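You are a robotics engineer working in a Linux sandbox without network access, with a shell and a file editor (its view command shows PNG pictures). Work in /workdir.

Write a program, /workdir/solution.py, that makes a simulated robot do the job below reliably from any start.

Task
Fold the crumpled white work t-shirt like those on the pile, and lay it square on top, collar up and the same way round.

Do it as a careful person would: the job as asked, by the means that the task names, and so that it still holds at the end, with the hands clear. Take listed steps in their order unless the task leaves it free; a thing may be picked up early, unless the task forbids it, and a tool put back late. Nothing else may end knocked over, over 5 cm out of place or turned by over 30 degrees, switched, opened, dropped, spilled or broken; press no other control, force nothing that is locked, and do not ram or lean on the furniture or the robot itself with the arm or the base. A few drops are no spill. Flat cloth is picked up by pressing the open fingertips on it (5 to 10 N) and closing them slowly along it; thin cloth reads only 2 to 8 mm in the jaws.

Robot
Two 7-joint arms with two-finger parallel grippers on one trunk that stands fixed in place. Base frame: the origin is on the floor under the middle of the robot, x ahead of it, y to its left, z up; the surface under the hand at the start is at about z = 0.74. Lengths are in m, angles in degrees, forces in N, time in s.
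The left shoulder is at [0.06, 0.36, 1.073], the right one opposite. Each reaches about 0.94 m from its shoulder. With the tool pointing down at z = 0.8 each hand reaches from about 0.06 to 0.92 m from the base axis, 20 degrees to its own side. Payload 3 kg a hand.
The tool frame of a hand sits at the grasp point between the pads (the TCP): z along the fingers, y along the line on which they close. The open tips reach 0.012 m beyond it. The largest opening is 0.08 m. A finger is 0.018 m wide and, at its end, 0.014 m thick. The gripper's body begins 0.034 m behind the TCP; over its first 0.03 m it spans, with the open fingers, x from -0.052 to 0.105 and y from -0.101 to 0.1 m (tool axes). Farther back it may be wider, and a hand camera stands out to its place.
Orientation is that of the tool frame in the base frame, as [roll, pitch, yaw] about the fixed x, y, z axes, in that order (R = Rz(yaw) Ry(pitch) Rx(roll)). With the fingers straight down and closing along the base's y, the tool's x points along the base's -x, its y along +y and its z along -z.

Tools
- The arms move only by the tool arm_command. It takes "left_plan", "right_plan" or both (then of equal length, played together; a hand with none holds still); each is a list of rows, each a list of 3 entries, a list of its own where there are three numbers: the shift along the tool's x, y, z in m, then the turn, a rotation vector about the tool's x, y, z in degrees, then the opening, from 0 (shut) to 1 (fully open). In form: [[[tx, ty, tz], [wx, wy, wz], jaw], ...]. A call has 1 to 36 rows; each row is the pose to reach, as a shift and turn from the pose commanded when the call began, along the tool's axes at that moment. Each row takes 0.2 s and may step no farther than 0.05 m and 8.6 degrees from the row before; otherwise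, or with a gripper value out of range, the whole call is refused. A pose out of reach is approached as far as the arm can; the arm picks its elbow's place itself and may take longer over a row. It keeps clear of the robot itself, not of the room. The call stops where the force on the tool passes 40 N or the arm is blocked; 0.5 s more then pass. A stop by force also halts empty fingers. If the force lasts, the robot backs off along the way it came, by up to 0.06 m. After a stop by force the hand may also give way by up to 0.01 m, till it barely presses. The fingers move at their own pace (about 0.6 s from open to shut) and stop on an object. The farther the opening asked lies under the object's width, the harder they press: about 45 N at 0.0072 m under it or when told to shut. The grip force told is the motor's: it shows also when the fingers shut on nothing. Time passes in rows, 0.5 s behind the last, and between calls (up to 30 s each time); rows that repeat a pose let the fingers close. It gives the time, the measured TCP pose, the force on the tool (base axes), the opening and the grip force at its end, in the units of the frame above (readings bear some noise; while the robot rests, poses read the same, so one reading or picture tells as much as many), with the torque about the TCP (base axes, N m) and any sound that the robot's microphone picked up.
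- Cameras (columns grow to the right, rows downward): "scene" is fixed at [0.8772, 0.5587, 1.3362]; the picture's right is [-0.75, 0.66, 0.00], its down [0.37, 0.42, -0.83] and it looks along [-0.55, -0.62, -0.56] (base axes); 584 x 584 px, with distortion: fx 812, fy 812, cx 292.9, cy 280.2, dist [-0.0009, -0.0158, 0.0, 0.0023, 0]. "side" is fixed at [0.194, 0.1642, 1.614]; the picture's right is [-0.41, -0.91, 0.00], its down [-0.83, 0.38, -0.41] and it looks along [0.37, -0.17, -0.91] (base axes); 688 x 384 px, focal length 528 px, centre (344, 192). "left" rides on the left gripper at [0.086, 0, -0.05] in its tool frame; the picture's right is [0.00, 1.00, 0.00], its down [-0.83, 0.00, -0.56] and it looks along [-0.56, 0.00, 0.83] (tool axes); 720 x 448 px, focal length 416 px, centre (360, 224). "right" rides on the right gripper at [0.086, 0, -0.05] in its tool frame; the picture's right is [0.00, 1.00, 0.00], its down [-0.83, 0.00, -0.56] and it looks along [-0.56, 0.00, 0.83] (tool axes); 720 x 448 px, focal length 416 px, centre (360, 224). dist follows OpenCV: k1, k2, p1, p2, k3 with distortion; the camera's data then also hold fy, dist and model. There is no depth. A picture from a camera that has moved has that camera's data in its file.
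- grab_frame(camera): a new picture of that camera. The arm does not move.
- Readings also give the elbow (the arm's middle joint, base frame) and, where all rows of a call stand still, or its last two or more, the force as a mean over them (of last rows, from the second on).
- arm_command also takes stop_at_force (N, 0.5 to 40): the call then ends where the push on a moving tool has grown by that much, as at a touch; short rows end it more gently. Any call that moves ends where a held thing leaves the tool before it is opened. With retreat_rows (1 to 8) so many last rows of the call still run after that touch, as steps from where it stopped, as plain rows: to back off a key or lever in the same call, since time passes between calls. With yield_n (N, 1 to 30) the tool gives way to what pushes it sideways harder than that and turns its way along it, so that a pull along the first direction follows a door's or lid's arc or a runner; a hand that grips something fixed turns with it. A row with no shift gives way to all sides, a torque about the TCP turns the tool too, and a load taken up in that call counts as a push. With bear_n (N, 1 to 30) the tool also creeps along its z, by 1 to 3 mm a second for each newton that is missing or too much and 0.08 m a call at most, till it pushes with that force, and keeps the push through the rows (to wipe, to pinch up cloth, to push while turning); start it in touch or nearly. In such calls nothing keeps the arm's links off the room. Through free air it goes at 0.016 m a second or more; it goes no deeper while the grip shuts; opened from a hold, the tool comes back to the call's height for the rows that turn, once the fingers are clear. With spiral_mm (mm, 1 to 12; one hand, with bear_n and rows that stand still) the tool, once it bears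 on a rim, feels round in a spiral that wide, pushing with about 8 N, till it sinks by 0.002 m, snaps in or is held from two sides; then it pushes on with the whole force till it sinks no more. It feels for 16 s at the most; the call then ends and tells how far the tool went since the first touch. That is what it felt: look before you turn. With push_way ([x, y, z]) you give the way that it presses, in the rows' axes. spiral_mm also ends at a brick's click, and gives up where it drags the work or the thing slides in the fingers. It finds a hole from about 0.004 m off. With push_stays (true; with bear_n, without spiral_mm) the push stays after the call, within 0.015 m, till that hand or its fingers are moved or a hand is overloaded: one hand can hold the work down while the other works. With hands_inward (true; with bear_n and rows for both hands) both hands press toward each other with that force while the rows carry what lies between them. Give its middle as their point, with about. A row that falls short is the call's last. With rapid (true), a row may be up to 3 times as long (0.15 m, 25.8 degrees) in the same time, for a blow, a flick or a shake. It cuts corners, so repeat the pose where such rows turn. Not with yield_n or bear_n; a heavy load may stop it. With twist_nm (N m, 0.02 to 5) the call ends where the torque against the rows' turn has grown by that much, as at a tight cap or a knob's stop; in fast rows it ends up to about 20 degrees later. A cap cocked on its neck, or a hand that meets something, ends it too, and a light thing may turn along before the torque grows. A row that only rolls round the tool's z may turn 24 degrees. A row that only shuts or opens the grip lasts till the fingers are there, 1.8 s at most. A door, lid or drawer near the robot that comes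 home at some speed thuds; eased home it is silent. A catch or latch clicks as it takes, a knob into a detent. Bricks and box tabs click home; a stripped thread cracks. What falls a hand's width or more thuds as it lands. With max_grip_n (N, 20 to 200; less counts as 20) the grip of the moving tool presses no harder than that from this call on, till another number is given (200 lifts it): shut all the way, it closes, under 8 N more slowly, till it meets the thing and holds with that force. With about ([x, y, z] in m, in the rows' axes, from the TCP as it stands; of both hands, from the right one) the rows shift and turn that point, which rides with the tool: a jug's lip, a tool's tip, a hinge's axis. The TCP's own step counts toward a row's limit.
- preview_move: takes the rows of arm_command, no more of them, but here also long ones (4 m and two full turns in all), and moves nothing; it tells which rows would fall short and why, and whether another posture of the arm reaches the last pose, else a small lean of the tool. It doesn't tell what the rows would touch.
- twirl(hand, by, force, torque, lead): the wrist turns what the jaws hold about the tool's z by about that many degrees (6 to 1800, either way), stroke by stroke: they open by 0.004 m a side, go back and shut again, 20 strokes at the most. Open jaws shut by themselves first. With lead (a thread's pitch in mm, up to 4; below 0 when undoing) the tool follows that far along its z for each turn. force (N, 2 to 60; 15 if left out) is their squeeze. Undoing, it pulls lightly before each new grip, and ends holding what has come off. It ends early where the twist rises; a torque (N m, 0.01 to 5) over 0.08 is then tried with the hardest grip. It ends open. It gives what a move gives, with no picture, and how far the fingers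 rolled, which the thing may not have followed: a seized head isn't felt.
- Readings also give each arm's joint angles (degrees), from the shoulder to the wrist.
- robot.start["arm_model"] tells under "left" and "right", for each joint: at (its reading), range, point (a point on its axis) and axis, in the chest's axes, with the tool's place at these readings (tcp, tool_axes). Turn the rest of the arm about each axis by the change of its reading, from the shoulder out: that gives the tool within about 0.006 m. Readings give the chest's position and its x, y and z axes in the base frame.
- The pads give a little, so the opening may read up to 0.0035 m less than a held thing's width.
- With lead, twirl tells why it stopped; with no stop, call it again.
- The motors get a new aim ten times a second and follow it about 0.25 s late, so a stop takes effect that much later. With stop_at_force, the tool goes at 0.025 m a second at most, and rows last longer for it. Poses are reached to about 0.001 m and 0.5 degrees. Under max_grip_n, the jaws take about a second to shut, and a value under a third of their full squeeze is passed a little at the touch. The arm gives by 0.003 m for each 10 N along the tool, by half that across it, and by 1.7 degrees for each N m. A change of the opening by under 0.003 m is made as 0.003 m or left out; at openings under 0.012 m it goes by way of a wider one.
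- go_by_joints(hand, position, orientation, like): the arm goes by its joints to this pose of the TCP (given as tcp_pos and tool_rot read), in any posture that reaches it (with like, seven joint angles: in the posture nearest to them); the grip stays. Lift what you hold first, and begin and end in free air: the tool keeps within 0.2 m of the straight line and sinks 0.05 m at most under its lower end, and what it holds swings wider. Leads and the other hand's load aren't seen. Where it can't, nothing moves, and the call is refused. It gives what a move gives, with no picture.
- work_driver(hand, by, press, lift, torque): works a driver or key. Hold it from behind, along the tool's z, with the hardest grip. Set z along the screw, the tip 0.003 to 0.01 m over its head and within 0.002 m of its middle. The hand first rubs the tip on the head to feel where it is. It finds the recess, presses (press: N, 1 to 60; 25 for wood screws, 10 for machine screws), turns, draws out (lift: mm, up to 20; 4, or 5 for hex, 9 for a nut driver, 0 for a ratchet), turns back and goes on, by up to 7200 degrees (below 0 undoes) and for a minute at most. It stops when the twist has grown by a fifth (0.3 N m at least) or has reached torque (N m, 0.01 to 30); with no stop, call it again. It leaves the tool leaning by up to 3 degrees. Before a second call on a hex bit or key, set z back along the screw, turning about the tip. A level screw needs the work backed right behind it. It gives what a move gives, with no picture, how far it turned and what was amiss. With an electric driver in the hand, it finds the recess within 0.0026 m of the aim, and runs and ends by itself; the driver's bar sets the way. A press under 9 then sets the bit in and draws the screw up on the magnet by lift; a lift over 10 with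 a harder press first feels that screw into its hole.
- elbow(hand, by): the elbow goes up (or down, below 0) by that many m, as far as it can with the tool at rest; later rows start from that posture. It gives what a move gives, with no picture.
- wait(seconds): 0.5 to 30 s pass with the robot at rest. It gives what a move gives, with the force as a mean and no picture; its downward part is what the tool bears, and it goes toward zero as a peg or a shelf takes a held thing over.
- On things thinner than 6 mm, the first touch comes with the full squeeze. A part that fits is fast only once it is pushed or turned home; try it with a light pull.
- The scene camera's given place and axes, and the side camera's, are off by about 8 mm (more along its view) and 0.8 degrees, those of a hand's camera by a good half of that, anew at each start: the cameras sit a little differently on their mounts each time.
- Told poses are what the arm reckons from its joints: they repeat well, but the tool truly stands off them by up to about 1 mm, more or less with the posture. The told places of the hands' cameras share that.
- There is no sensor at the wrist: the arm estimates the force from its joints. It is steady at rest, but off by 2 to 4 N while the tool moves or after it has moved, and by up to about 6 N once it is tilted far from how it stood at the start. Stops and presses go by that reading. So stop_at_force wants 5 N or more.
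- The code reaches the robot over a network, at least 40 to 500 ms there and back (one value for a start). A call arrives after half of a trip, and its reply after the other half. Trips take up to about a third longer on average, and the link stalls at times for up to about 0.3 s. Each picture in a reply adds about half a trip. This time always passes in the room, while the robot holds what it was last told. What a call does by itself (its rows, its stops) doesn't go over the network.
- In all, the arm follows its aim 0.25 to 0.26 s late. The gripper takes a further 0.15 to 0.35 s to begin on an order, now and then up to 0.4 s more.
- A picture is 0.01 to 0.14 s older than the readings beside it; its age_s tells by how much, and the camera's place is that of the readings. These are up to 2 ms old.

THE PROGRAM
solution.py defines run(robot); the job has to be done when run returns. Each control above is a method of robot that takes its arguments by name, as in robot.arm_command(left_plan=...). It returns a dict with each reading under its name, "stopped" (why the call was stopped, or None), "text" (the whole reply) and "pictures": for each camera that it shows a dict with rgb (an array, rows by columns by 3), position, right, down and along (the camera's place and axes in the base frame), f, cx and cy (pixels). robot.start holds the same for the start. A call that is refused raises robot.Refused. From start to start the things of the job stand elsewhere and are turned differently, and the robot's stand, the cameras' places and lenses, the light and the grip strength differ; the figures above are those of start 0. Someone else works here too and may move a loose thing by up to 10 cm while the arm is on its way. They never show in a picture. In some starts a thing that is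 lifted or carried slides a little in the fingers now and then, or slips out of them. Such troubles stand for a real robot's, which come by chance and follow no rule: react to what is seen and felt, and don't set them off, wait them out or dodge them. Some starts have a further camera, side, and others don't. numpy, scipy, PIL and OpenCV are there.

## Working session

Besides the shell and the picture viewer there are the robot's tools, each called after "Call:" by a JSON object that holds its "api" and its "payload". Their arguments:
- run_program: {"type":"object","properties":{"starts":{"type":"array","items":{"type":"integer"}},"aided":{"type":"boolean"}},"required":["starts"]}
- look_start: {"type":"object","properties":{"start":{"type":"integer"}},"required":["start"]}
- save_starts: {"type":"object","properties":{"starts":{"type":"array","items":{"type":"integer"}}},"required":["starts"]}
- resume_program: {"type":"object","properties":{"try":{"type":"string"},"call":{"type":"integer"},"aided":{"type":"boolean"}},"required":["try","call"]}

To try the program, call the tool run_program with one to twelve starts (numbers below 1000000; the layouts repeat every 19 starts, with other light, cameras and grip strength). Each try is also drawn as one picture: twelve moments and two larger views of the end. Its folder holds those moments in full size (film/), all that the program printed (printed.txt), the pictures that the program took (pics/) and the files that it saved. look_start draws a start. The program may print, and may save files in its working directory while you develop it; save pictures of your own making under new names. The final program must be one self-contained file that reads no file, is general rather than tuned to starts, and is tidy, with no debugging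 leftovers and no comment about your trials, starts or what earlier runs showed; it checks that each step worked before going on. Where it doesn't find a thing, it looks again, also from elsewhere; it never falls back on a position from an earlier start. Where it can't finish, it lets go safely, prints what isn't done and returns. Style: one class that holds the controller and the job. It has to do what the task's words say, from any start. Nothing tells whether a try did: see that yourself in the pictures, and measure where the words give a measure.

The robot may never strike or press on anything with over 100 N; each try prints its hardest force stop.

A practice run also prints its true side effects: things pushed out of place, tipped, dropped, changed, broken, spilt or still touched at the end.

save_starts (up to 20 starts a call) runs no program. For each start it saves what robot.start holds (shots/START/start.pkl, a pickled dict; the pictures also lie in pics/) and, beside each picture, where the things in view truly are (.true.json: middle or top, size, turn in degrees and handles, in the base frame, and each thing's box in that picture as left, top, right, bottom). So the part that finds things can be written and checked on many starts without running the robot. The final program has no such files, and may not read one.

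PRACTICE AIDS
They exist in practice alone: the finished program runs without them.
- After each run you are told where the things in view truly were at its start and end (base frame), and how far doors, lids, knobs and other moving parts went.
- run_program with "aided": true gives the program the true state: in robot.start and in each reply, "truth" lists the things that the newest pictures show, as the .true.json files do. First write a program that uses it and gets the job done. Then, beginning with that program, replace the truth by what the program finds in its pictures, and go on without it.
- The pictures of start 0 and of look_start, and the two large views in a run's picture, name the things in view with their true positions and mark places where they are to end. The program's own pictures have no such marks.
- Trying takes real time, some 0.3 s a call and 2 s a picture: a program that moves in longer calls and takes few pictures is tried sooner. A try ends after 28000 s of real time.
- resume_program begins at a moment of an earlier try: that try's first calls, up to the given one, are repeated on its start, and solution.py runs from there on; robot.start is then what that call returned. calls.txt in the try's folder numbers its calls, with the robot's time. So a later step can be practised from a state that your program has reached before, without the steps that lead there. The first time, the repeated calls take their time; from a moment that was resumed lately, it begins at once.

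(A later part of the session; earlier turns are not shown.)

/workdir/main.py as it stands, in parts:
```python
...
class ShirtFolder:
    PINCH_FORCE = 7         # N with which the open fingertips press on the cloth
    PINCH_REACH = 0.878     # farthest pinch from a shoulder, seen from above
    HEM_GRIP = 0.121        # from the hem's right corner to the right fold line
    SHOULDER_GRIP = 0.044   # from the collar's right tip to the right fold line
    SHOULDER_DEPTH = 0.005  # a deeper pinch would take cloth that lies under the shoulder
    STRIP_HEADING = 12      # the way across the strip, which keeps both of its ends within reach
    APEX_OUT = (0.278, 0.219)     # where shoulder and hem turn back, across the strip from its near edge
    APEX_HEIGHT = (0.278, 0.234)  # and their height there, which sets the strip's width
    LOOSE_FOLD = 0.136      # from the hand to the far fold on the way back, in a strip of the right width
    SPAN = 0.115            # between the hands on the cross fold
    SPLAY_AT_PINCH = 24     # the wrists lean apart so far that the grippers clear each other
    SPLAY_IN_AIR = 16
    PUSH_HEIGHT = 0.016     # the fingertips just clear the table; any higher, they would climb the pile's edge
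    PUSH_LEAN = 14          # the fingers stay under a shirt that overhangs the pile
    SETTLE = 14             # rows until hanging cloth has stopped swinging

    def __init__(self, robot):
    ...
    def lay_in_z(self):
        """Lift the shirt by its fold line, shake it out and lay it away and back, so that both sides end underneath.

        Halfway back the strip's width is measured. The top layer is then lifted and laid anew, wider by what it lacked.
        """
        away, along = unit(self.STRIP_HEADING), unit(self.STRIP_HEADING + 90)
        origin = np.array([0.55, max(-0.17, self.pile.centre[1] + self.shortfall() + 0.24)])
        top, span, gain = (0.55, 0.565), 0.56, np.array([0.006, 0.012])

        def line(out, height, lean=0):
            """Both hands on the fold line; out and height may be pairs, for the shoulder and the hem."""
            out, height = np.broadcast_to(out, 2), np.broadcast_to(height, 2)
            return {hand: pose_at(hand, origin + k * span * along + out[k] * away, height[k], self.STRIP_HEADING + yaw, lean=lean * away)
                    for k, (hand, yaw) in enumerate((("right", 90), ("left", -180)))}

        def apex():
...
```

```bash
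cd /workdir; python3 ev.py 062 2>&1 | cut -c1-230
```

```text
665 loose [0.126 0.14 ] head 100.8 L 0.703 [0.25  0.253 0.257 0.257 0.267 0.272] | along -0.190 0.181 across -0.142 0.144 size 0.371 x 0.285 tilt 2.5
666 loose [0.129 0.134] head 101.0 L 0.698 [0.253 0.268 0.269 0.271 0.27  0.27 ] | along -0.178 0.191 across -0.136 0.146 size 0.369 x 0.283 tilt 5.2
667 loose [0.127 0.137] head 101.0 L 0.695 [0.26  0.256 0.255 0.257 0.257 0.267] | along -0.183 0.188 across -0.143 0.143 size 0.372 x 0.285 tilt 3.2
668 loose [0.135 0.137] head 101.3 L 0.688 [0.251 0.264 0.267 0.265 0.259 0.251] | along -0.185 0.188 across -0.155 0.155 size 0.373 x 0.310 tilt 2.8
670 loose [0.131 0.136] head 100.7 L 0.697 [0.248 0.262 0.264 0.26  0.257 0.25 ] | along -0.203 0.185 across -0.144 0.149 size 0.388 x 0.294 tilt 2.8
672 loose [0.126 0.14 ] head 101.1 L 0.690 [0.242 0.247 0.249 0.253 0.253 0.248] | along -0.175 0.188 across -0.141 0.149 size 0.363 x 0.290 tilt 0.2
673 loose [0.128 0.138] head 101.3 L 0.704 [0.255 0.257 0.259 0.259 0.258 0.248] | along -0.183 0.186 across -0.148 0.137 size 0.368 x 0.286 tilt -1.8
674 loose [0.139 0.129 0.136] head 100.8 L 0.695 [0.254 0.275 0.271 0.271 0.257 0.242] | along -0.183 0.185 across -0.157 0.143 size 0.368 x 0.300 tilt 0.0
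675 loose [0.134 0.134] head 101.6 L 0.696 [0.244 0.252 0.257 0.257 0.248 0.243] | along -0.190 0.188 across -0.161 0.138 size 0.378 x 0.299 tilt -3.5
677 loose [0.142 0.136] head 101.7 L 0.688 [0.248 0.264 0.261 0.259 0.259 0.239] | along -0.188 0.182 across -0.137 0.148 size 0.370 x 0.285 tilt 2.3
681 loose [0.132 0.133] head 101.5 L 0.703 [0.24  0.251 0.251 0.251 0.25  0.257] | along -0.202 0.177 across -0.155 0.138 size 0.380 x 0.293 tilt -3.5
682 loose [0.143 0.135] head 101.0 L 0.700 [0.243 0.255 0.261 0.253 0.244 0.23 ] | along -0.199 0.184 across -0.136 0.144 size 0.382 x 0.281 tilt 4.2
mean [ 0.136  0.249  0.259  0.26   0.259  0.257  0.251 -0.188  0.185 -0.146  0.144  0.374  0.291  1.208]
sd   [0.002 0.006 0.008 0.007 0.006 0.007 0.012 0.009 0.004 0.008 0.005 0.007 0.008 2.78 ]
```

View /workdir/v/f.jpg

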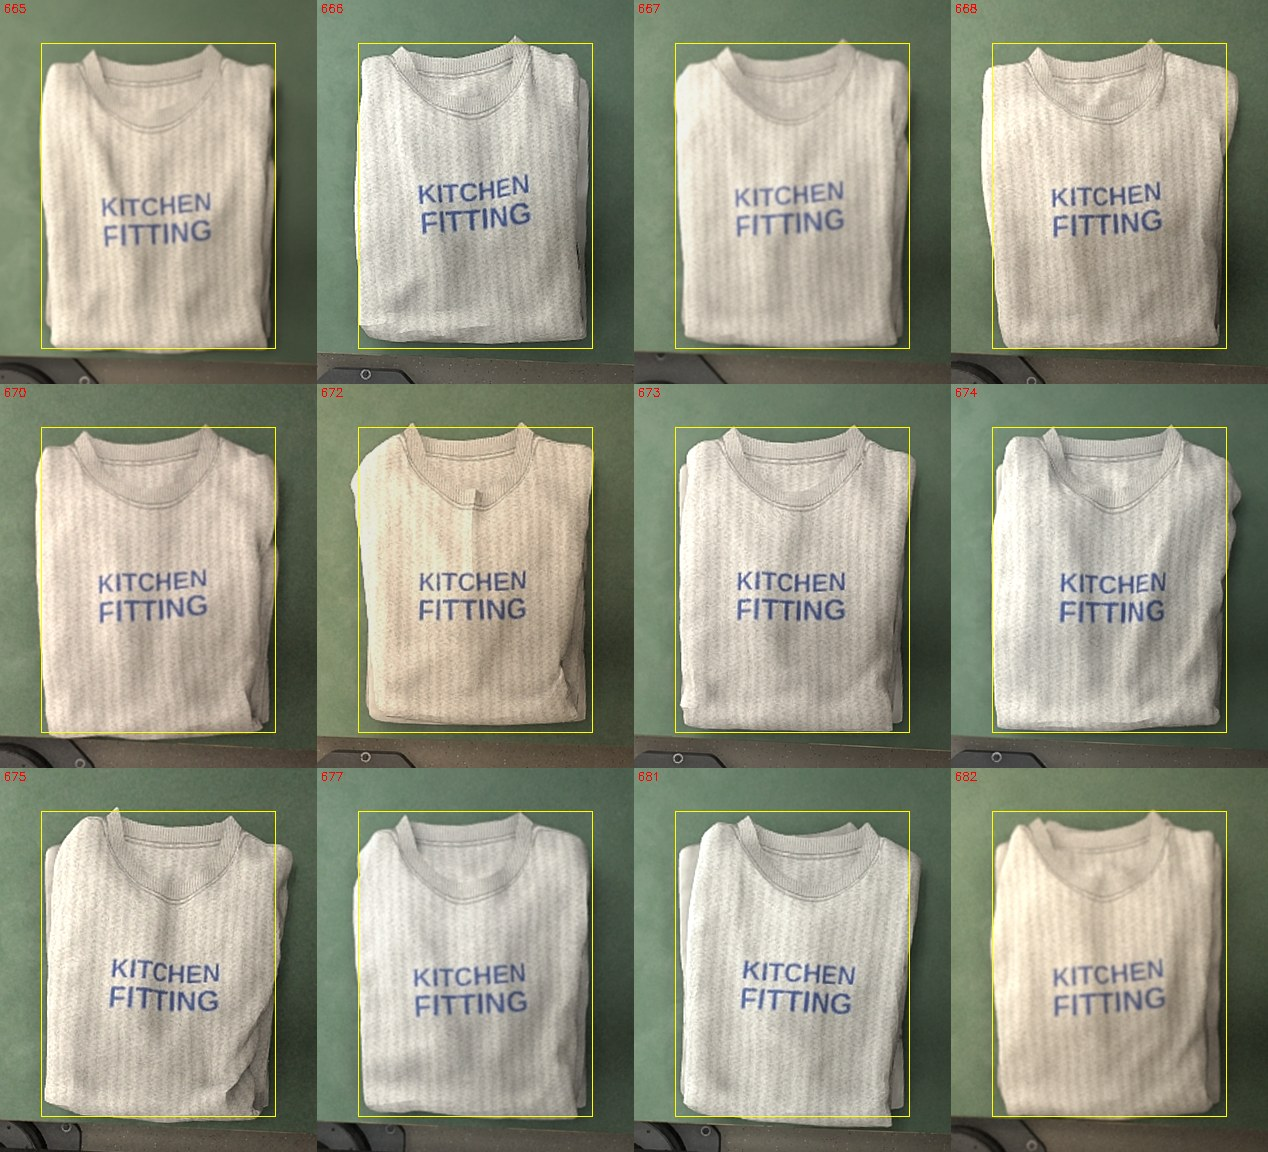

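View /workdir/v/e.jpg

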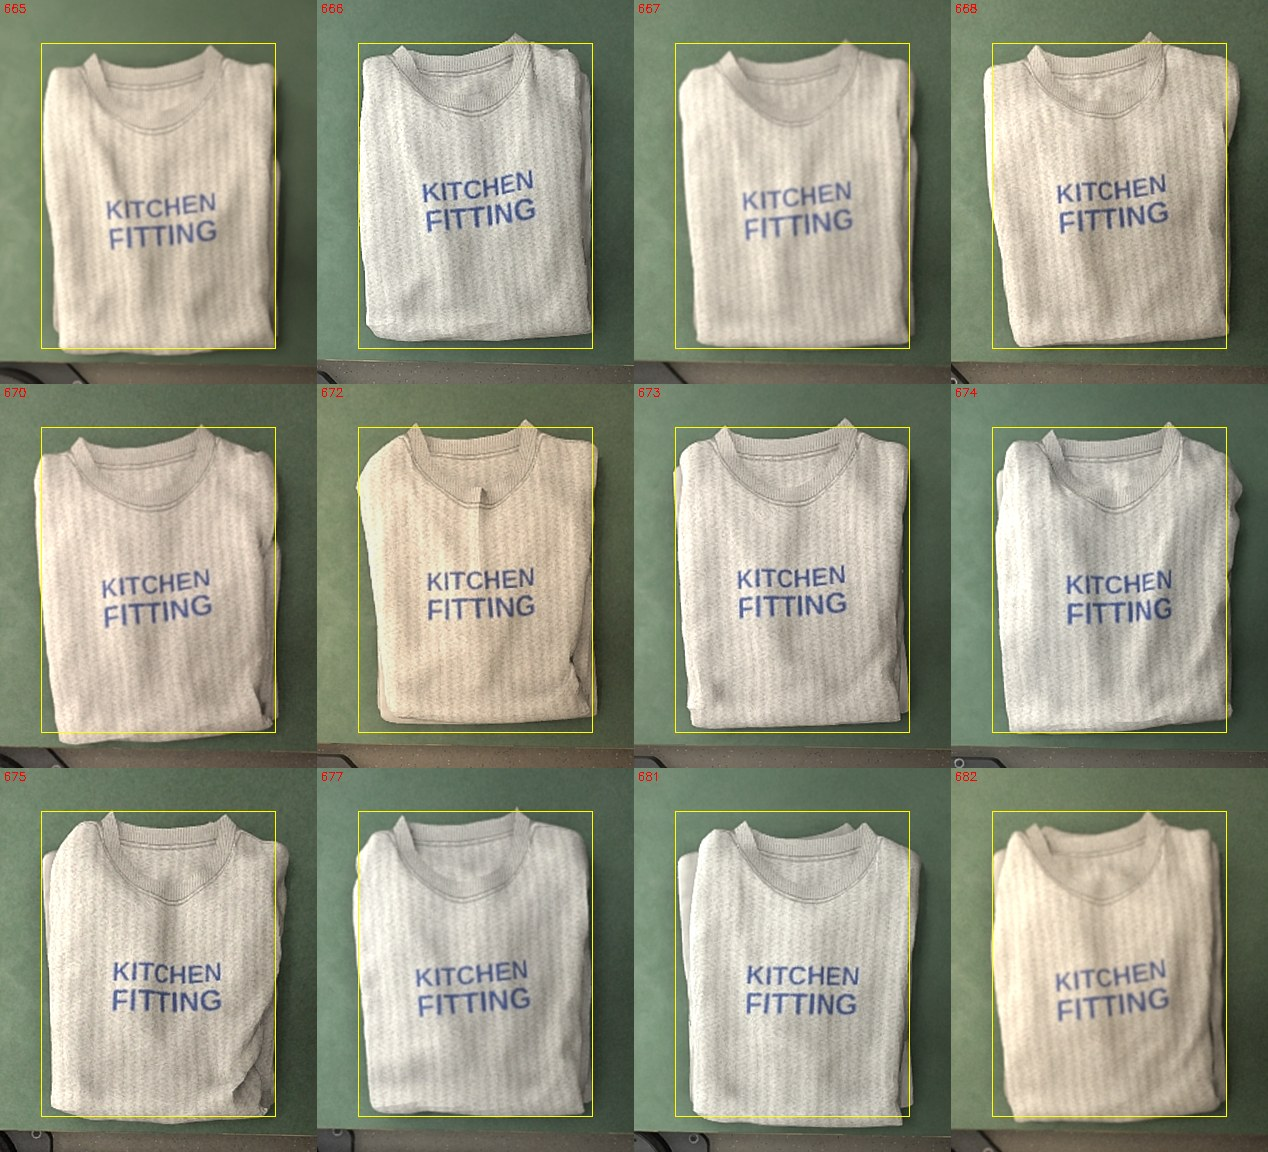

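View /workdir/runs/062_start675/film.png

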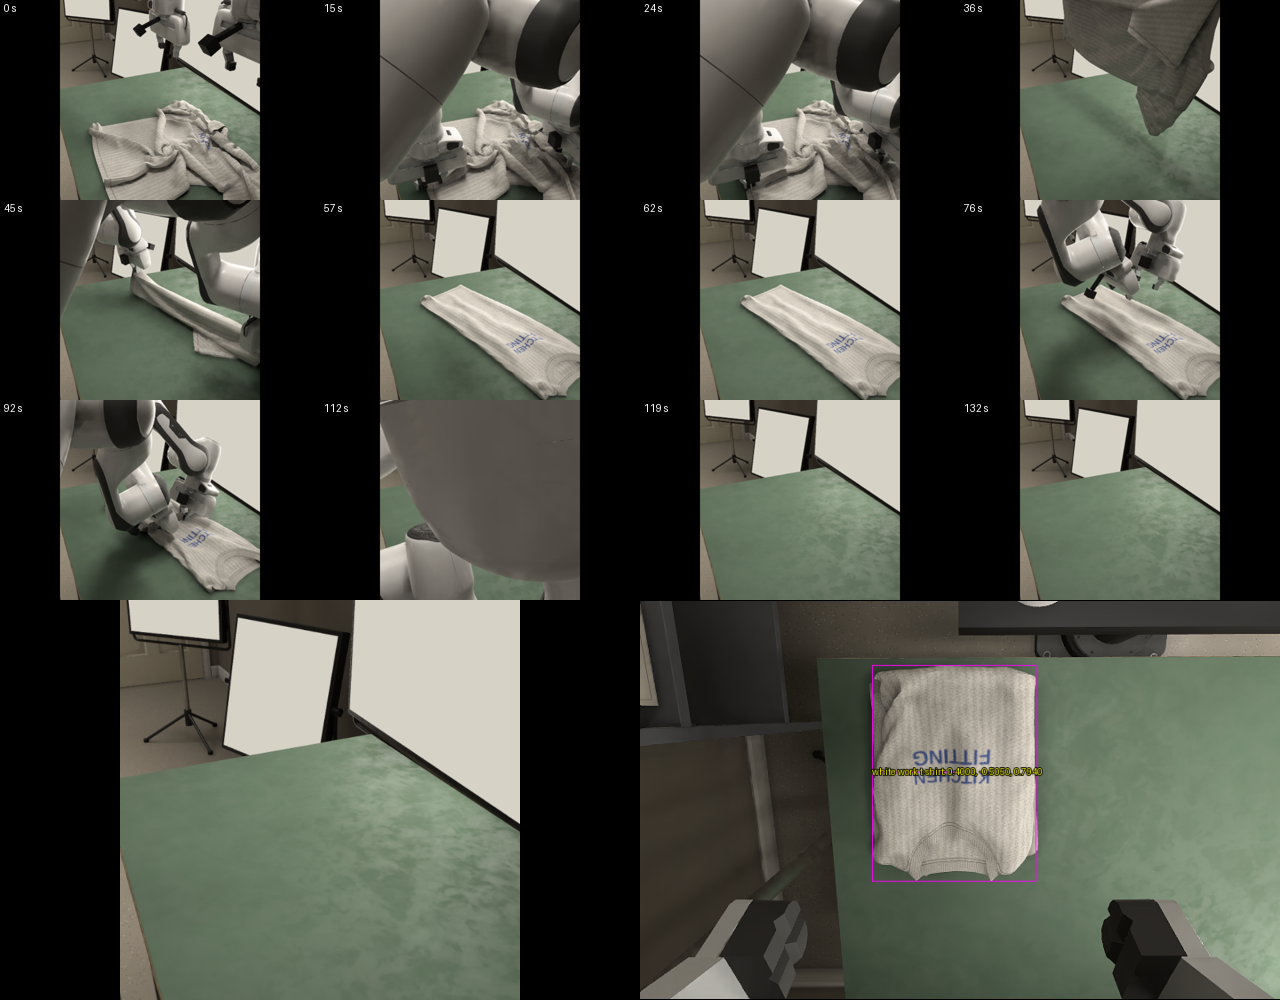

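Call:
{"api": "run_program", "payload": {"starts": [669,671,676,678,679,680,683,685,687,692,693,694]}}

```text
start 669: the program ran to its end; ended at 136 s after 56 calls; force stops 0; side effects: none; picture: runs/063_start669/film.png
truly, at the start (base frame, m): white work t-shirt middle [0.546, -0.019, 0.752], its own corners (two of the hem, then the upper outer ends) [[0.286, 0.188, 0.742], [0.315, -0.236, 0.742], [0.688, -0.32, 0.757], [0.664, 0.246, 0.741]], the middle of its top edge [0.699, -0.021, 0.745], 55% lying open; folded white t-shirt middle [0.469, -0.544, 0.769], turned -89.0 degrees; folded white t-shirt middle [0.486, -0.539, 0.749], turned -91.0 degrees
truly, at the end (base frame, m): white work t-shirt middle [0.453, -0.557, 0.794], its own corners (two of the hem, then the upper outer ends) [[0.584, -0.51, 0.789], [0.573, -0.578, 0.785], [0.564, -0.53, 0.803], [0.527, -0.506, 0.793]], the middle of its top edge [0.625, -0.537, 0.781], 27% lying open
Done: laying the shirt neatly on the pile.
Done: leaving the pile in its place.

start 671: the program ran to its end; ended at 99 s after 41 calls; force stops 0; side effects: none; picture: runs/063_start671/film.png
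truly, at the start (base frame, m): white work t-shirt middle [0.546, 0.146, 0.752], its own corners (two of the hem, then the upper outer ends) [[0.339, 0.406, 0.742], [0.271, -0.013, 0.742], [0.615, -0.18, 0.757], [0.721, 0.377, 0.741]], the middle of its top edge [0.694, 0.108, 0.745], 55% lying open; folded white t-shirt middle [0.419, -0.394, 0.769], turned -89.0 degrees; folded white t-shirt middle [0.436, -0.389, 0.749], turned -91.0 degrees
truly, at the end (base frame, m): white work t-shirt middle [0.392, -0.386, 0.794], its own corners (two of the hem, then the upper outer ends) [[0.524, -0.334, 0.781], [0.513, -0.408, 0.786], [0.505, -0.334, 0.805], [0.472, -0.336, 0.792]], the middle of its top edge [0.578, -0.383, 0.781], 27% lying open
Done: laying the shirt neatly on the pile.
Done: leaving the pile in its place.

start 676: the program ran to its end; ended at 134 s after 55 calls; force stops 0; side effects: none; picture: runs/063_start676/film.png
truly, at the start (base frame, m): white work t-shirt middle [0.535, 0.09, 0.752], its own corners (two of the hem, then the upper outer ends) [[0.256, 0.272, 0.742], [0.325, -0.147, 0.742], [0.704, -0.197, 0.757], [0.628, 0.365, 0.741]], the middle of its top edge [0.688, 0.103, 0.746], 55% lying open; folded white t-shirt middle [0.419, -0.444, 0.769], turned -89.0 degrees; folded white t-shirt middle [0.436, -0.439, 0.749], turned -91.0 degrees
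truly, at the end (base frame, m): white work t-shirt middle [0.392, -0.451, 0.792], its own corners (two of the hem, then the upper outer ends) [[0.524, -0.39, 0.784], [0.517, -0.507, 0.785], [0.492, -0.432, 0.787], [0.468, -0.431, 0.784]], the middle of its top edge [0.575, -0.445, 0.781], 30% lying open
Done: laying the shirt neatly on the pile.
Done: leaving the pile in its place.

start 678: the program ran to its end; ended at 117 s after 55 calls; force stops 0; side effects: none; picture: runs/063_start678/film.png
truly, at the start (base frame, m): white work t-shirt middle [0.577, 0.044, 0.752], its own corners (two of the hem, then the upper outer ends) [[0.359, 0.297, 0.742], [0.309, -0.125, 0.742], [0.659, -0.278, 0.757], [0.742, 0.282, 0.741]], the middle of its top edge [0.727, 0.013, 0.746], 55% lying open; folded white t-shirt middle [0.469, -0.494, 0.769], turned -89.0 degrees; folded white t-shirt middle [0.486, -0.489, 0.749], turned -91.0 degrees
truly, at the end (base frame, m): white work t-shirt middle [0.453, -0.5, 0.794], its own corners (two of the hem, then the upper outer ends) [[0.6, -0.419, 0.802], [0.575, -0.51, 0.789], [0.558, -0.448, 0.802], [0.523, -0.445, 0.793]], the middle of its top edge [0.621, -0.491, 0.781], 27% lying open
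Done: laying the shirt neatly on the pile.
Done: leaving the pile in its place.

start 679: the program ran to its end; ended at 126 s after 55 calls; force stops 0; side effects: none; picture: runs/063_start679/film.png
truly, at the start (base frame, m): white work t-shirt middle [0.606, 0.049, 0.752], its own corners (two of the hem, then the upper outer ends) [[0.354, 0.265, 0.742], [0.367, -0.159, 0.742], [0.736, -0.258, 0.757], [0.735, 0.309, 0.741]], the middle of its top edge [0.76, 0.041, 0.746], 54% lying open; folded white t-shirt middle [0.519, -0.494, 0.769], turned -89.0 degrees; folded white t-shirt middle [0.536, -0.489, 0.749], turned -91.0 degrees
truly, at the end (base frame, m): white work t-shirt middle [0.501, -0.498, 0.793], its own corners (two of the hem, then the upper outer ends) [[0.638, -0.448, 0.781], [0.632, -0.552, 0.783], [0.604, -0.439, 0.812], [0.567, -0.458, 0.801]], the middle of its top edge [0.683, -0.474, 0.781], 28% lying open
Done: laying the shirt neatly on the pile.
Done: leaving the pile in its place.

start 680: the program ran to its end; ended at 118 s after 55 calls; force stops 0; side effects: none; picture: runs/063_start680/film.png
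truly, at the start (base frame, m): white work t-shirt middle [0.571, 0.104, 0.752], its own corners (two of the hem, then the upper outer ends) [[0.292, 0.285, 0.742], [0.361, -0.134, 0.742], [0.74, -0.182, 0.757], [0.663, 0.379, 0.741]], the middle of its top edge [0.724, 0.116, 0.746], 55% lying open; folded white t-shirt middle [0.469, -0.444, 0.769], turned -89.0 degrees; folded white t-shirt middle [0.486, -0.439, 0.749], turned -91.0 degrees
truly, at the end (base frame, m): white work t-shirt middle [0.449, -0.449, 0.792], its own corners (two of the hem, then the upper outer ends) [[0.606, -0.351, 0.787], [0.564, -0.496, 0.789], [0.552, -0.392, 0.796], [0.523, -0.402, 0.786]], the middle of its top edge [0.631, -0.42, 0.783], 30% lying open
Done: laying the shirt neatly on the pile.
Done: leaving the pile in its place.

start 683: the program ran to its end; ended at 121 s after 55 calls; force stops 0; side effects: none; picture: runs/063_start683/film.png
truly, at the start (base frame, m): white work t-shirt middle [0.508, 0.079, 0.752], its own corners (two of the hem, then the upper outer ends) [[0.273, 0.315, 0.742], [0.252, -0.109, 0.742], [0.612, -0.238, 0.757], [0.657, 0.327, 0.741]], the middle of its top edge [0.66, 0.058, 0.746], 55% lying open; folded white t-shirt middle [0.419, -0.444, 0.769], turned -89.0 degrees; folded white t-shirt middle [0.436, -0.439, 0.749], turned -91.0 degrees
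truly, at the end (base frame, m): white work t-shirt middle [0.398, -0.448, 0.795], its own corners (two of the hem, then the upper outer ends) [[0.53, -0.384, 0.781], [0.514, -0.49, 0.785], [0.514, -0.399, 0.801], [0.473, -0.404, 0.79]], the middle of its top edge [0.579, -0.423, 0.781], 26% lying open
Done: laying the shirt neatly on the pile.
Done: leaving the pile in its place.

start 685: the program ran to its end; ended at 146 s after 57 calls; force stops 0; side effects: none; picture: runs/063_start685/film.png
truly, at the start (base frame, m): white work t-shirt middle [0.666, 0.025, 0.752], its own corners (two of the hem, then the upper outer ends) [[0.43, 0.259, 0.742], [0.413, -0.166, 0.742], [0.774, -0.291, 0.757], [0.813, 0.275, 0.741]], the middle of its top edge [0.819, 0.006, 0.745], 55% lying open; folded white t-shirt middle [0.569, -0.494, 0.769], turned -89.0 degrees; folded white t-shirt middle [0.586, -0.489, 0.749], turned -91.0 degrees
truly, at the end (base frame, m): white work t-shirt middle [0.56, -0.494, 0.793], its own corners (two of the hem, then the upper outer ends) [[0.679, -0.417, 0.783], [0.687, -0.518, 0.786], [0.669, -0.453, 0.795], [0.642, -0.438, 0.789]], the middle of its top edge [0.741, -0.467, 0.781], 29% lying open
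Done: laying the shirt neatly on the pile.
Done: leaving the pile in its place.

start 687: the program ran to its end; ended at 121 s after 55 calls; force stops 0; side effects: none; picture: runs/063_start687/film.png
truly, at the start (base frame, m): white work t-shirt middle [0.567, -0.074, 0.752], its own corners (two of the hem, then the upper outer ends) [[0.334, 0.163, 0.742], [0.31, -0.261, 0.742], [0.669, -0.391, 0.757], [0.717, 0.173, 0.741]], the middle of its top edge [0.719, -0.096, 0.745], 55% lying open; folded white t-shirt middle [0.469, -0.594, 0.769], turned -89.0 degrees; folded white t-shirt middle [0.486, -0.589, 0.749], turned -91.0 degrees
truly, at the end (base frame, m): white work t-shirt middle [0.454, -0.599, 0.793], its own corners (two of the hem, then the upper outer ends) [[0.609, -0.501, 0.787], [0.569, -0.629, 0.79], [0.555, -0.554, 0.804], [0.53, -0.566, 0.789]], the middle of its top edge [0.63, -0.608, 0.781], 28% lying open
Done: laying the shirt neatly on the pile.
Done: leaving the pile in its place.

start 692: the program ran to its end; ended at 136 s after 55 calls; force stops 0; side effects: none; picture: runs/063_start692/film.png
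truly, at the start (base frame, m): white work t-shirt middle [0.659, 0.081, 0.752], its own corners (two of the hem, then the upper outer ends) [[0.405, 0.296, 0.742], [0.422, -0.129, 0.742], [0.792, -0.224, 0.757], [0.785, 0.342, 0.741]], the middle of its top edge [0.812, 0.074, 0.745], 55% lying open; folded white t-shirt middle [0.569, -0.444, 0.769], turned -89.0 degrees; folded white t-shirt middle [0.586, -0.439, 0.749], turned -91.0 degrees
truly, at the end (base frame, m): white work t-shirt middle [0.553, -0.456, 0.794], its own corners (two of the hem, then the upper outer ends) [[0.665, -0.406, 0.795], [0.672, -0.513, 0.795], [0.676, -0.483, 0.8], [0.63, -0.394, 0.792]], the middle of its top edge [0.746, -0.456, 0.781], 28% lying open
Done: laying the shirt neatly on the pile.
Done: leaving the pile in its place.

start 693: the program ran to its end; ended at 139 s after 58 calls; force stops 0; side effects: none; picture: runs/063_start693/film.png
truly, at the start (base frame, m): white work t-shirt middle [0.695, 0.155, 0.752], its own corners (two of the hem, then the upper outer ends) [[0.432, 0.358, 0.742], [0.467, -0.065, 0.742], [0.841, -0.144, 0.757], [0.81, 0.421, 0.741]], the middle of its top edge [0.849, 0.154, 0.745], 55% lying open; folded white t-shirt middle [0.569, -0.394, 0.769], turned -89.0 degrees; folded white t-shirt middle [0.586, -0.389, 0.749], turned -91.0 degrees
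truly, at the end (base frame, m): white work t-shirt middle [0.554, -0.398, 0.793], its own corners (two of the hem, then the upper outer ends) [[0.696, -0.309, 0.786], [0.671, -0.425, 0.785], [0.662, -0.356, 0.792], [0.624, -0.35, 0.792]], the middle of its top edge [0.737, -0.388, 0.781], 28% lying open
Done: laying the shirt neatly on the pile.
Done: leaving the pile in its place.

start 694: the program ran to its end; ended at 127 s after 55 calls; force stops 0; side effects: none; picture: runs/063_start694/film.png
truly, at the start (base frame, m): white work t-shirt middle [0.537, 0.046, 0.752], its own corners (two of the hem, then the upper outer ends) [[0.305, 0.285, 0.742], [0.28, -0.139, 0.742], [0.639, -0.27, 0.757], [0.688, 0.294, 0.741]], the middle of its top edge [0.689, 0.025, 0.745], 55% lying open; folded white t-shirt middle [0.419, -0.494, 0.769], turned -89.0 degrees; folded white t-shirt middle [0.436, -0.489, 0.749], turned -91.0 degrees
truly, at the end (base frame, m): white work t-shirt middle [0.399, -0.496, 0.794], its own corners (two of the hem, then the upper outer ends) [[0.536, -0.427, 0.782], [0.507, -0.519, 0.787], [0.516, -0.453, 0.8], [0.473, -0.479, 0.792]], the middle of its top edge [0.586, -0.484, 0.781], 28% lying open
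Done: laying the shirt neatly on the pile.
Done: leaving the pile in its place.
```

```bash
cd /workdir; python3 ev.py 063 2>&1 | cut -c1-230; cmp main.py solution.py && echo same
```

```text
669 loose [0.128 0.133] head 101.8 L 0.688 [0.25  0.26  0.262 0.258 0.254 0.258] | along -0.182 0.179 across -0.144 0.136 size 0.361 x 0.280 tilt 2.5
671 loose [0.127 0.135] head 99.6 L 0.694 [0.231 0.242 0.248 0.25  0.255 0.259] | along -0.195 0.175 across -0.136 0.137 size 0.370 x 0.273 tilt 0.0
676 loose [0.132 0.137] head 101.5 L 0.691 [0.264 0.27  0.272 0.275 0.271 0.263] | along -0.205 0.175 across -0.159 0.151 size 0.379 x 0.310 tilt -2.0
678 loose [0.13  0.131] head 100.6 L 0.697 [0.259 0.262 0.266 0.269 0.265 0.273] | along -0.188 0.179 across -0.146 0.138 size 0.367 x 0.284 tilt 2.5
679 loose [0.133 0.136] head 101.2 L 0.697 [0.251 0.259 0.265 0.264 0.263 0.253] | along -0.195 0.184 across -0.150 0.138 size 0.378 x 0.288 tilt -0.5
680 loose [0.131 0.137] head 99.9 L 0.703 [0.248 0.261 0.27  0.272 0.272 0.274] | along -0.198 0.188 across -0.153 0.145 size 0.386 x 0.298 tilt 2.5
683 loose [0.134 0.136] head 101.2 L 0.689 [0.233 0.243 0.245 0.246 0.245 0.259] | along -0.191 0.176 across -0.143 0.138 size 0.367 x 0.281 tilt -5.0
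685 loose [0.139 0.135] head 100.8 L 0.693 [0.259 0.269 0.271 0.27  0.266 0.262] | along -0.190 0.189 across -0.136 0.154 size 0.379 x 0.291 tilt 4.2
687 loose [0.126 0.134] head 101.7 L 0.693 [0.264 0.264 0.265 0.272 0.277 0.279] | along -0.189 0.173 across -0.155 0.143 size 0.362 x 0.298 tilt -2.2
692 loose [0.151 0.137] head 102.6 L 0.691 [0.263 0.273 0.272 0.269 0.263 0.267] | along -0.190 0.181 across -0.160 0.144 size 0.370 x 0.304 tilt 2.3
693 loose [0.141 0.119 0.135] head 101.1 L 0.696 [0.259 0.267 0.267 0.269 0.271 0.275] | along -0.190 0.187 across -0.148 0.147 size 0.377 x 0.295 tilt 2.0
694 loose [0.131 0.135] head 102.2 L 0.694 [0.248 0.258 0.264 0.261 0.26  0.256] | along -0.198 0.183 across -0.153 0.140 size 0.381 x 0.294 tilt -4.2
mean [ 0.135  0.252  0.261  0.264  0.265  0.263  0.265 -0.192  0.181 -0.149  0.143  0.373  0.291  0.167]
sd   [0.002 0.011 0.009 0.008 0.009 0.009 0.008 0.006 0.005 0.008 0.006 0.008 0.01  2.857]
same
```

View /workdir/v/e.jpg

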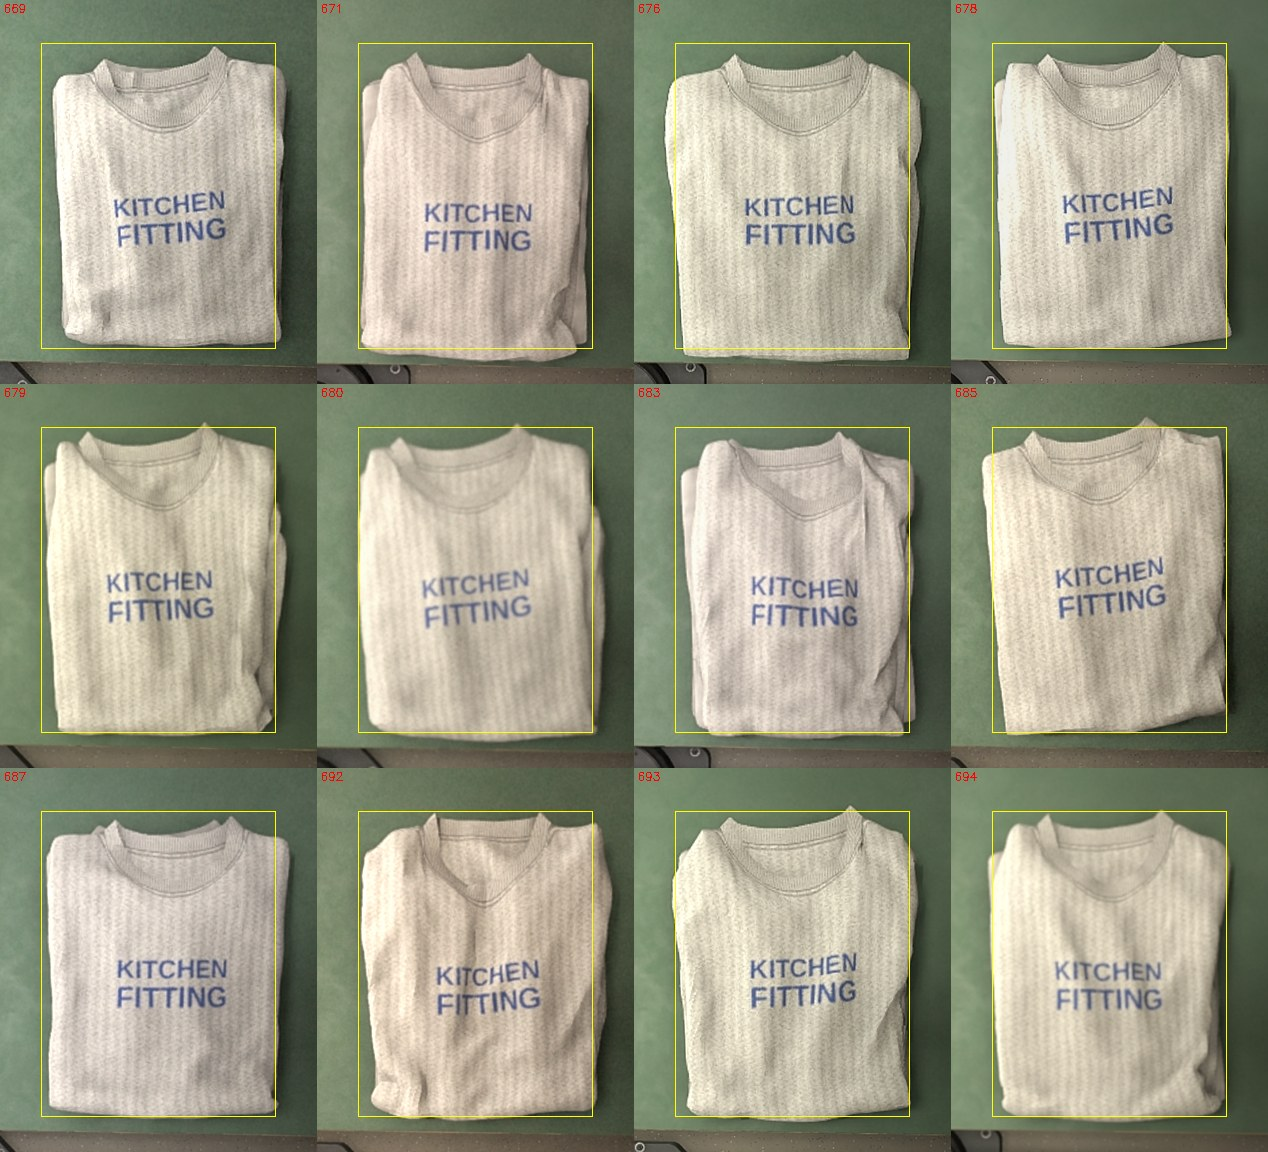

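```bash
cd /workdir; sed -i 's/LOOSE_FOLD = 0.136 /LOOSE_FOLD = 0.142 /; s/np.array(\[0.006, 0.012\])/np.array([0.011, 0.014])/' main.py; diff main.py solution.py; cp main.py solution.py; cp main.py dev/main_064.py; python3 -c "import solution"
```

```text
277c277
<     LOOSE_FOLD = 0.142      # from the hand to the far fold on the way back, in a strip of the right width
---
>     LOOSE_FOLD = 0.136      # from the hand to the far fold on the way back, in a strip of the right width
530c530
<         top, span, gain = (0.55, 0.565), 0.56, np.array([0.011, 0.014])
---
>         top, span, gain = (0.55, 0.565), 0.56, np.array([0.006, 0.012])
```

Call:
{"api": "run_program", "payload": {"starts": [703,704,705,706,709,711,712,713,714,719,720,721]}}

```text
start 703: the program ran to its end; ended at 133 s after 58 calls; force stops 0; side effects: none; picture: runs/064_start703/film.png
truly, at the start (base frame, m): white work t-shirt middle [0.578, 0.126, 0.752], its own corners (two of the hem, then the upper outer ends) [[0.347, 0.364, 0.742], [0.322, -0.059, 0.742], [0.681, -0.191, 0.757], [0.73, 0.374, 0.741]], the middle of its top edge [0.73, 0.104, 0.745], 55% lying open; folded white t-shirt middle [0.469, -0.394, 0.769], turned -89.0 degrees; folded white t-shirt middle [0.486, -0.389, 0.749], turned -91.0 degrees
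truly, at the end (base frame, m): white work t-shirt middle [0.448, -0.393, 0.794], its own corners (two of the hem, then the upper outer ends) [[0.595, -0.31, 0.791], [0.575, -0.443, 0.786], [0.563, -0.346, 0.791], [0.52, -0.369, 0.784]], the middle of its top edge [0.633, -0.383, 0.781], 28% lying open
Done: laying the shirt neatly on the pile.
Done: leaving the pile in its place.

start 704: the program ran to its end; ended at 137 s after 57 calls; force stops 0; side effects: none; picture: runs/064_start704/film.png
truly, at the start (base frame, m): white work t-shirt middle [0.666, 0.025, 0.752], its own corners (two of the hem, then the upper outer ends) [[0.43, 0.259, 0.742], [0.413, -0.166, 0.742], [0.774, -0.291, 0.757], [0.813, 0.275, 0.741]], the middle of its top edge [0.819, 0.006, 0.745], 55% lying open; folded white t-shirt middle [0.569, -0.494, 0.769], turned -89.0 degrees; folded white t-shirt middle [0.586, -0.489, 0.749], turned -91.0 degrees
truly, at the end (base frame, m): white work t-shirt middle [0.563, -0.493, 0.795], its own corners (two of the hem, then the upper outer ends) [[0.666, -0.451, 0.796], [0.676, -0.517, 0.787], [0.675, -0.434, 0.808], [0.638, -0.45, 0.791]], the middle of its top edge [0.752, -0.466, 0.781], 28% lying open
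Done: laying the shirt neatly on the pile.
Done: leaving the pile in its place.

start 705: the program ran to its end; ended at 156 s after 55 calls; force stops 0; side effects: none; picture: runs/064_start705/film.png
truly, at the start (base frame, m): white work t-shirt middle [0.604, 0.107, 0.752], its own corners (two of the hem, then the upper outer ends) [[0.34, 0.31, 0.742], [0.377, -0.113, 0.742], [0.751, -0.192, 0.757], [0.718, 0.374, 0.741]], the middle of its top edge [0.757, 0.107, 0.745], 55% lying open; folded white t-shirt middle [0.519, -0.444, 0.769], turned -89.0 degrees; folded white t-shirt middle [0.536, -0.439, 0.749], turned -91.0 degrees
truly, at the end (base frame, m): white work t-shirt middle [0.51, -0.443, 0.792], its own corners (two of the hem, then the upper outer ends) [[0.656, -0.34, 0.787], [0.63, -0.468, 0.793], [0.632, -0.408, 0.789], [0.584, -0.406, 0.784]], the middle of its top edge [0.691, -0.424, 0.781], 30% lying open
Done: laying the shirt neatly on the pile.
Done: leaving the pile in its place.

start 706: the program ran to its end; ended at 139 s after 55 calls; force stops 0; side effects: none; picture: runs/064_start706/film.png
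truly, at the start (base frame, m): white work t-shirt middle [0.567, -0.074, 0.752], its own corners (two of the hem, then the upper outer ends) [[0.334, 0.163, 0.742], [0.31, -0.261, 0.742], [0.669, -0.391, 0.757], [0.717, 0.173, 0.741]], the middle of its top edge [0.719, -0.096, 0.745], 55% lying open; folded white t-shirt middle [0.469, -0.594, 0.769], turned -89.0 degrees; folded white t-shirt middle [0.486, -0.589, 0.749], turned -91.0 degrees
truly, at the end (base frame, m): white work t-shirt middle [0.457, -0.594, 0.794], its own corners (two of the hem, then the upper outer ends) [[0.577, -0.528, 0.782], [0.579, -0.645, 0.797], [0.576, -0.591, 0.786], [0.52, -0.554, 0.791]], the middle of its top edge [0.635, -0.577, 0.781], 27% lying open
Done: laying the shirt neatly on the pile.
Done: leaving the pile in its place.

start 709: the program ran to its end; ended at 106 s after 41 calls; force stops 0; side effects: none; picture: runs/064_start709/film.png
truly, at the start (base frame, m): white work t-shirt middle [0.545, 0.146, 0.752], its own corners (two of the hem, then the upper outer ends) [[0.339, 0.406, 0.742], [0.271, -0.013, 0.742], [0.615, -0.18, 0.757], [0.721, 0.377, 0.741]], the middle of its top edge [0.694, 0.109, 0.745], 55% lying open
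truly, at the end (base frame, m): white work t-shirt middle [0.393, -0.4, 0.794], its own corners (two of the hem, then the upper outer ends) [[0.522, -0.392, 0.782], [0.51, -0.436, 0.785], [0.521, -0.392, 0.797], [0.464, -0.326, 0.796]], the middle of its top edge [0.59, -0.386, 0.781], 28% lying open
Done: laying the shirt neatly on the pile.
Done: leaving the pile in its place.

start 711: the program ran to its end; ended at 116 s after 55 calls; force stops 0; side effects: none; picture: runs/064_start711/film.png
truly, at the start (base frame, m): white work t-shirt middle [0.659, 0.081, 0.752], its own corners (two of the hem, then the upper outer ends) [[0.405, 0.296, 0.742], [0.422, -0.128, 0.742], [0.792, -0.224, 0.757], [0.785, 0.343, 0.741]], the middle of its top edge [0.812, 0.074, 0.745], 55% lying open; folded white t-shirt middle [0.569, -0.444, 0.769], turned -89.0 degrees; folded white t-shirt middle [0.586, -0.439, 0.749], turned -91.0 degrees
truly, at the end (base frame, m): white work t-shirt middle [0.56, -0.443, 0.795], its own corners (two of the hem, then the upper outer ends) [[0.686, -0.36, 0.784], [0.69, -0.491, 0.784], [0.674, -0.427, 0.805], [0.634, -0.362, 0.808]], the middle of its top edge [0.737, -0.428, 0.781], 27% lying open
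Done: laying the shirt neatly on the pile.
Done: leaving the pile in its place.

start 712: the program ran to its end; ended at 120 s after 55 calls; force stops 0; side effects: none; picture: runs/064_start712/film.png
truly, at the start (base frame, m): white work t-shirt middle [0.695, 0.155, 0.752], its own corners (two of the hem, then the upper outer ends) [[0.432, 0.358, 0.742], [0.467, -0.065, 0.742], [0.841, -0.145, 0.757], [0.81, 0.421, 0.741]], the middle of its top edge [0.849, 0.154, 0.745], 55% lying open; folded white t-shirt middle [0.569, -0.394, 0.769], turned -89.0 degrees; folded white t-shirt middle [0.586, -0.389, 0.749], turned -91.0 degrees
truly, at the end (base frame, m): white work t-shirt middle [0.55, -0.394, 0.793], its own corners (two of the hem, then the upper outer ends) [[0.679, -0.32, 0.783], [0.681, -0.44, 0.789], [0.666, -0.346, 0.797], [0.623, -0.349, 0.79]], the middle of its top edge [0.731, -0.375, 0.781], 28% lying open
Done: laying the shirt neatly on the pile.
Done: leaving the pile in its place.

start 713: the program ran to its end; ended at 126 s after 58 calls; force stops 0; side effects: none; picture: runs/064_start713/film.png
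truly, at the start (base frame, m): white work t-shirt middle [0.537, 0.046, 0.752], its own corners (two of the hem, then the upper outer ends) [[0.305, 0.285, 0.742], [0.28, -0.139, 0.742], [0.639, -0.27, 0.757], [0.688, 0.294, 0.741]], the middle of its top edge [0.689, 0.025, 0.745], 55% lying open; folded white t-shirt middle [0.419, -0.494, 0.769], turned -89.0 degrees; folded white t-shirt middle [0.436, -0.489, 0.749], turned -91.0 degrees
truly, at the end (base frame, m): white work t-shirt middle [0.397, -0.5, 0.794], its own corners (two of the hem, then the upper outer ends) [[0.535, -0.42, 0.781], [0.508, -0.532, 0.786], [0.514, -0.476, 0.784], [0.467, -0.465, 0.787]], the middle of its top edge [0.579, -0.49, 0.781], 28% lying open
Done: laying the shirt neatly on the pile.
Done: leaving the pile in its place.

start 714: the program ran to its end; ended at 110 s after 55 calls; force stops 0; side effects: none; picture: runs/064_start714/film.png
truly, at the start (base frame, m): white work t-shirt middle [0.535, 0.09, 0.752], its own corners (two of the hem, then the upper outer ends) [[0.256, 0.272, 0.742], [0.325, -0.147, 0.742], [0.704, -0.197, 0.757], [0.628, 0.365, 0.741]], the middle of its top edge [0.688, 0.103, 0.746], 55% lying open; folded white t-shirt middle [0.419, -0.444, 0.769], turned -89.0 degrees; folded white t-shirt middle [0.436, -0.439, 0.749], turned -91.0 degrees
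truly, at the end (base frame, m): white work t-shirt middle [0.396, -0.456, 0.793], its own corners (two of the hem, then the upper outer ends) [[0.518, -0.41, 0.79], [0.502, -0.498, 0.788], [0.52, -0.438, 0.789], [0.469, -0.37, 0.807]], the middle of its top edge [0.581, -0.438, 0.781], 29% lying open
Done: laying the shirt neatly on the pile.
Done: leaving the pile in its place.

start 719: the program ran to its end; ended at 125 s after 55 calls; force stops 0; side effects: none; picture: runs/064_start719/film.png
truly, at the start (base frame, m): white work t-shirt middle [0.532, 0.088, 0.752], its own corners (two of the hem, then the upper outer ends) [[0.263, 0.282, 0.742], [0.311, -0.139, 0.742], [0.687, -0.207, 0.757], [0.638, 0.357, 0.741]], the middle of its top edge [0.685, 0.092, 0.745], 55% lying open; folded white t-shirt middle [0.419, -0.444, 0.769], turned -89.0 degrees; folded white t-shirt middle [0.436, -0.439, 0.749], turned -91.0 degrees
truly, at the end (base frame, m): white work t-shirt middle [0.393, -0.455, 0.793], its own corners (two of the hem, then the upper outer ends) [[0.526, -0.431, 0.782], [0.514, -0.504, 0.786], [0.509, -0.436, 0.792], [0.465, -0.41, 0.795]], the middle of its top edge [0.588, -0.428, 0.781], 29% lying open
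Done: laying the shirt neatly on the pile.
Done: leaving the pile in its place.

start 720: the program ran to its end; ended at 126 s after 55 calls; force stops 0; side effects: none; picture: runs/064_start720/film.png
truly, at the start (base frame, m): white work t-shirt middle [0.567, 0.066, 0.752], its own corners (two of the hem, then the upper outer ends) [[0.336, 0.305, 0.742], [0.309, -0.119, 0.742], [0.668, -0.251, 0.757], [0.719, 0.313, 0.741]], the middle of its top edge [0.718, 0.043, 0.746], 55% lying open; folded white t-shirt middle [0.469, -0.494, 0.769], turned -89.0 degrees; folded white t-shirt middle [0.486, -0.489, 0.749], turned -91.0 degrees
truly, at the end (base frame, m): white work t-shirt middle [0.446, -0.502, 0.794], its own corners (two of the hem, then the upper outer ends) [[0.579, -0.441, 0.783], [0.56, -0.553, 0.781], [0.56, -0.467, 0.794], [0.526, -0.454, 0.793]], the middle of its top edge [0.629, -0.507, 0.781], 28% lying open
Done: laying the shirt neatly on the pile.
Done: leaving the pile in its place.

start 721: the program ran to its end; ended at 121 s after 55 calls; force stops 0; side effects: none; picture: runs/064_start721/film.png
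truly, at the start (base frame, m): white work t-shirt middle [0.507, 0.079, 0.752], its own corners (two of the hem, then the upper outer ends) [[0.273, 0.315, 0.742], [0.252, -0.109, 0.742], [0.612, -0.237, 0.757], [0.657, 0.328, 0.741]], the middle of its top edge [0.66, 0.058, 0.746], 55% lying open; folded white t-shirt middle [0.419, -0.444, 0.769], turned -89.0 degrees; folded white t-shirt middle [0.436, -0.439, 0.749], turned -91.0 degrees
truly, at the end (base frame, m): white work t-shirt middle [0.4, -0.447, 0.794], its own corners (two of the hem, then the upper outer ends) [[0.55, -0.352, 0.793], [0.504, -0.482, 0.792], [0.523, -0.432, 0.784], [0.48, -0.417, 0.795]], the middle of its top edge [0.575, -0.429, 0.786], 29% lying open
Done: laying the shirt neatly on the pile.
Done: leaving the pile in its place.
```

```bash
cd /workdir; python3 ev.py 064 2>&1 | cut -c1-230
```

```text
703 loose [0.135 0.136 0.14 ] head 100.0 L 0.699 [0.26  0.266 0.269 0.272 0.273 0.276] | along -0.191 0.187 across -0.142 0.150 size 0.378 x 0.292 tilt 3.2
704 loose [0.159 0.14 ] head 102.8 L 0.681 [0.255 0.266 0.265 0.264 0.256 0.251] | along -0.186 0.197 across -0.137 0.150 size 0.383 x 0.287 tilt 4.2
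705 loose [0.125 0.144] head 100.6 L 0.697 [0.268 0.269 0.271 0.267 0.271 0.267] | along -0.184 0.191 across -0.145 0.153 size 0.375 x 0.299 tilt 5.5
706 loose [0.139 0.14 ] head 101.7 L 0.691 [0.26  0.27  0.272 0.271 0.268 0.264] | along -0.184 0.182 across -0.142 0.137 size 0.366 x 0.280 tilt -1.5
709 loose [0.144 0.143] head 100.5 L 0.689 [0.259 0.266 0.267 0.271 0.256 0.238] | along -0.191 0.181 across -0.149 0.137 size 0.372 x 0.286 tilt 2.5
711 loose [0.136 0.142] head 100.5 L 0.708 [0.261 0.27  0.272 0.267 0.27  0.265] | along -0.183 0.187 across -0.138 0.144 size 0.370 x 0.283 tilt 3.3
712 loose [0.126 0.135] head 101.1 L 0.697 [0.246 0.259 0.262 0.266 0.268 0.267] | along -0.190 0.180 across -0.152 0.141 size 0.370 x 0.293 tilt -0.2
713 loose [0.141 0.134 0.143] head 100.6 L 0.691 [0.257 0.273 0.275 0.271 0.268 0.267] | along -0.190 0.177 across -0.150 0.141 size 0.367 x 0.291 tilt -1.5
714 loose [0.142 0.14 ] head 102.3 L 0.686 [0.259 0.273 0.277 0.276 0.273 0.254] | along -0.202 0.177 across -0.162 0.146 size 0.379 x 0.308 tilt -2.8
719 loose [0.142 0.141] head 101.1 L 0.683 [0.265 0.27  0.269 0.269 0.257 0.245] | along -0.191 0.188 across -0.155 0.157 size 0.379 x 0.311 tilt 3.5
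720 loose [0.136 0.14 ] head 100.9 L 0.705 [0.257 0.272 0.272 0.269 0.259 0.255] | along -0.189 0.177 across -0.158 0.141 size 0.366 x 0.299 tilt -2.8
721 loose [0.134 0.14 ] head 100.0 L 0.693 [0.255 0.261 0.262 0.263 0.268 0.28 ] | along -0.192 0.183 across -0.152 0.145 size 0.374 x 0.298 tilt 1.2
mean [ 0.141  0.258  0.268  0.269  0.269  0.266  0.261 -0.189  0.184 -0.149  0.145  0.373  0.294  1.229]
sd   [0.002 0.005 0.004 0.005 0.003 0.006 0.012 0.005 0.006 0.007 0.006 0.005 0.009 2.755]
```

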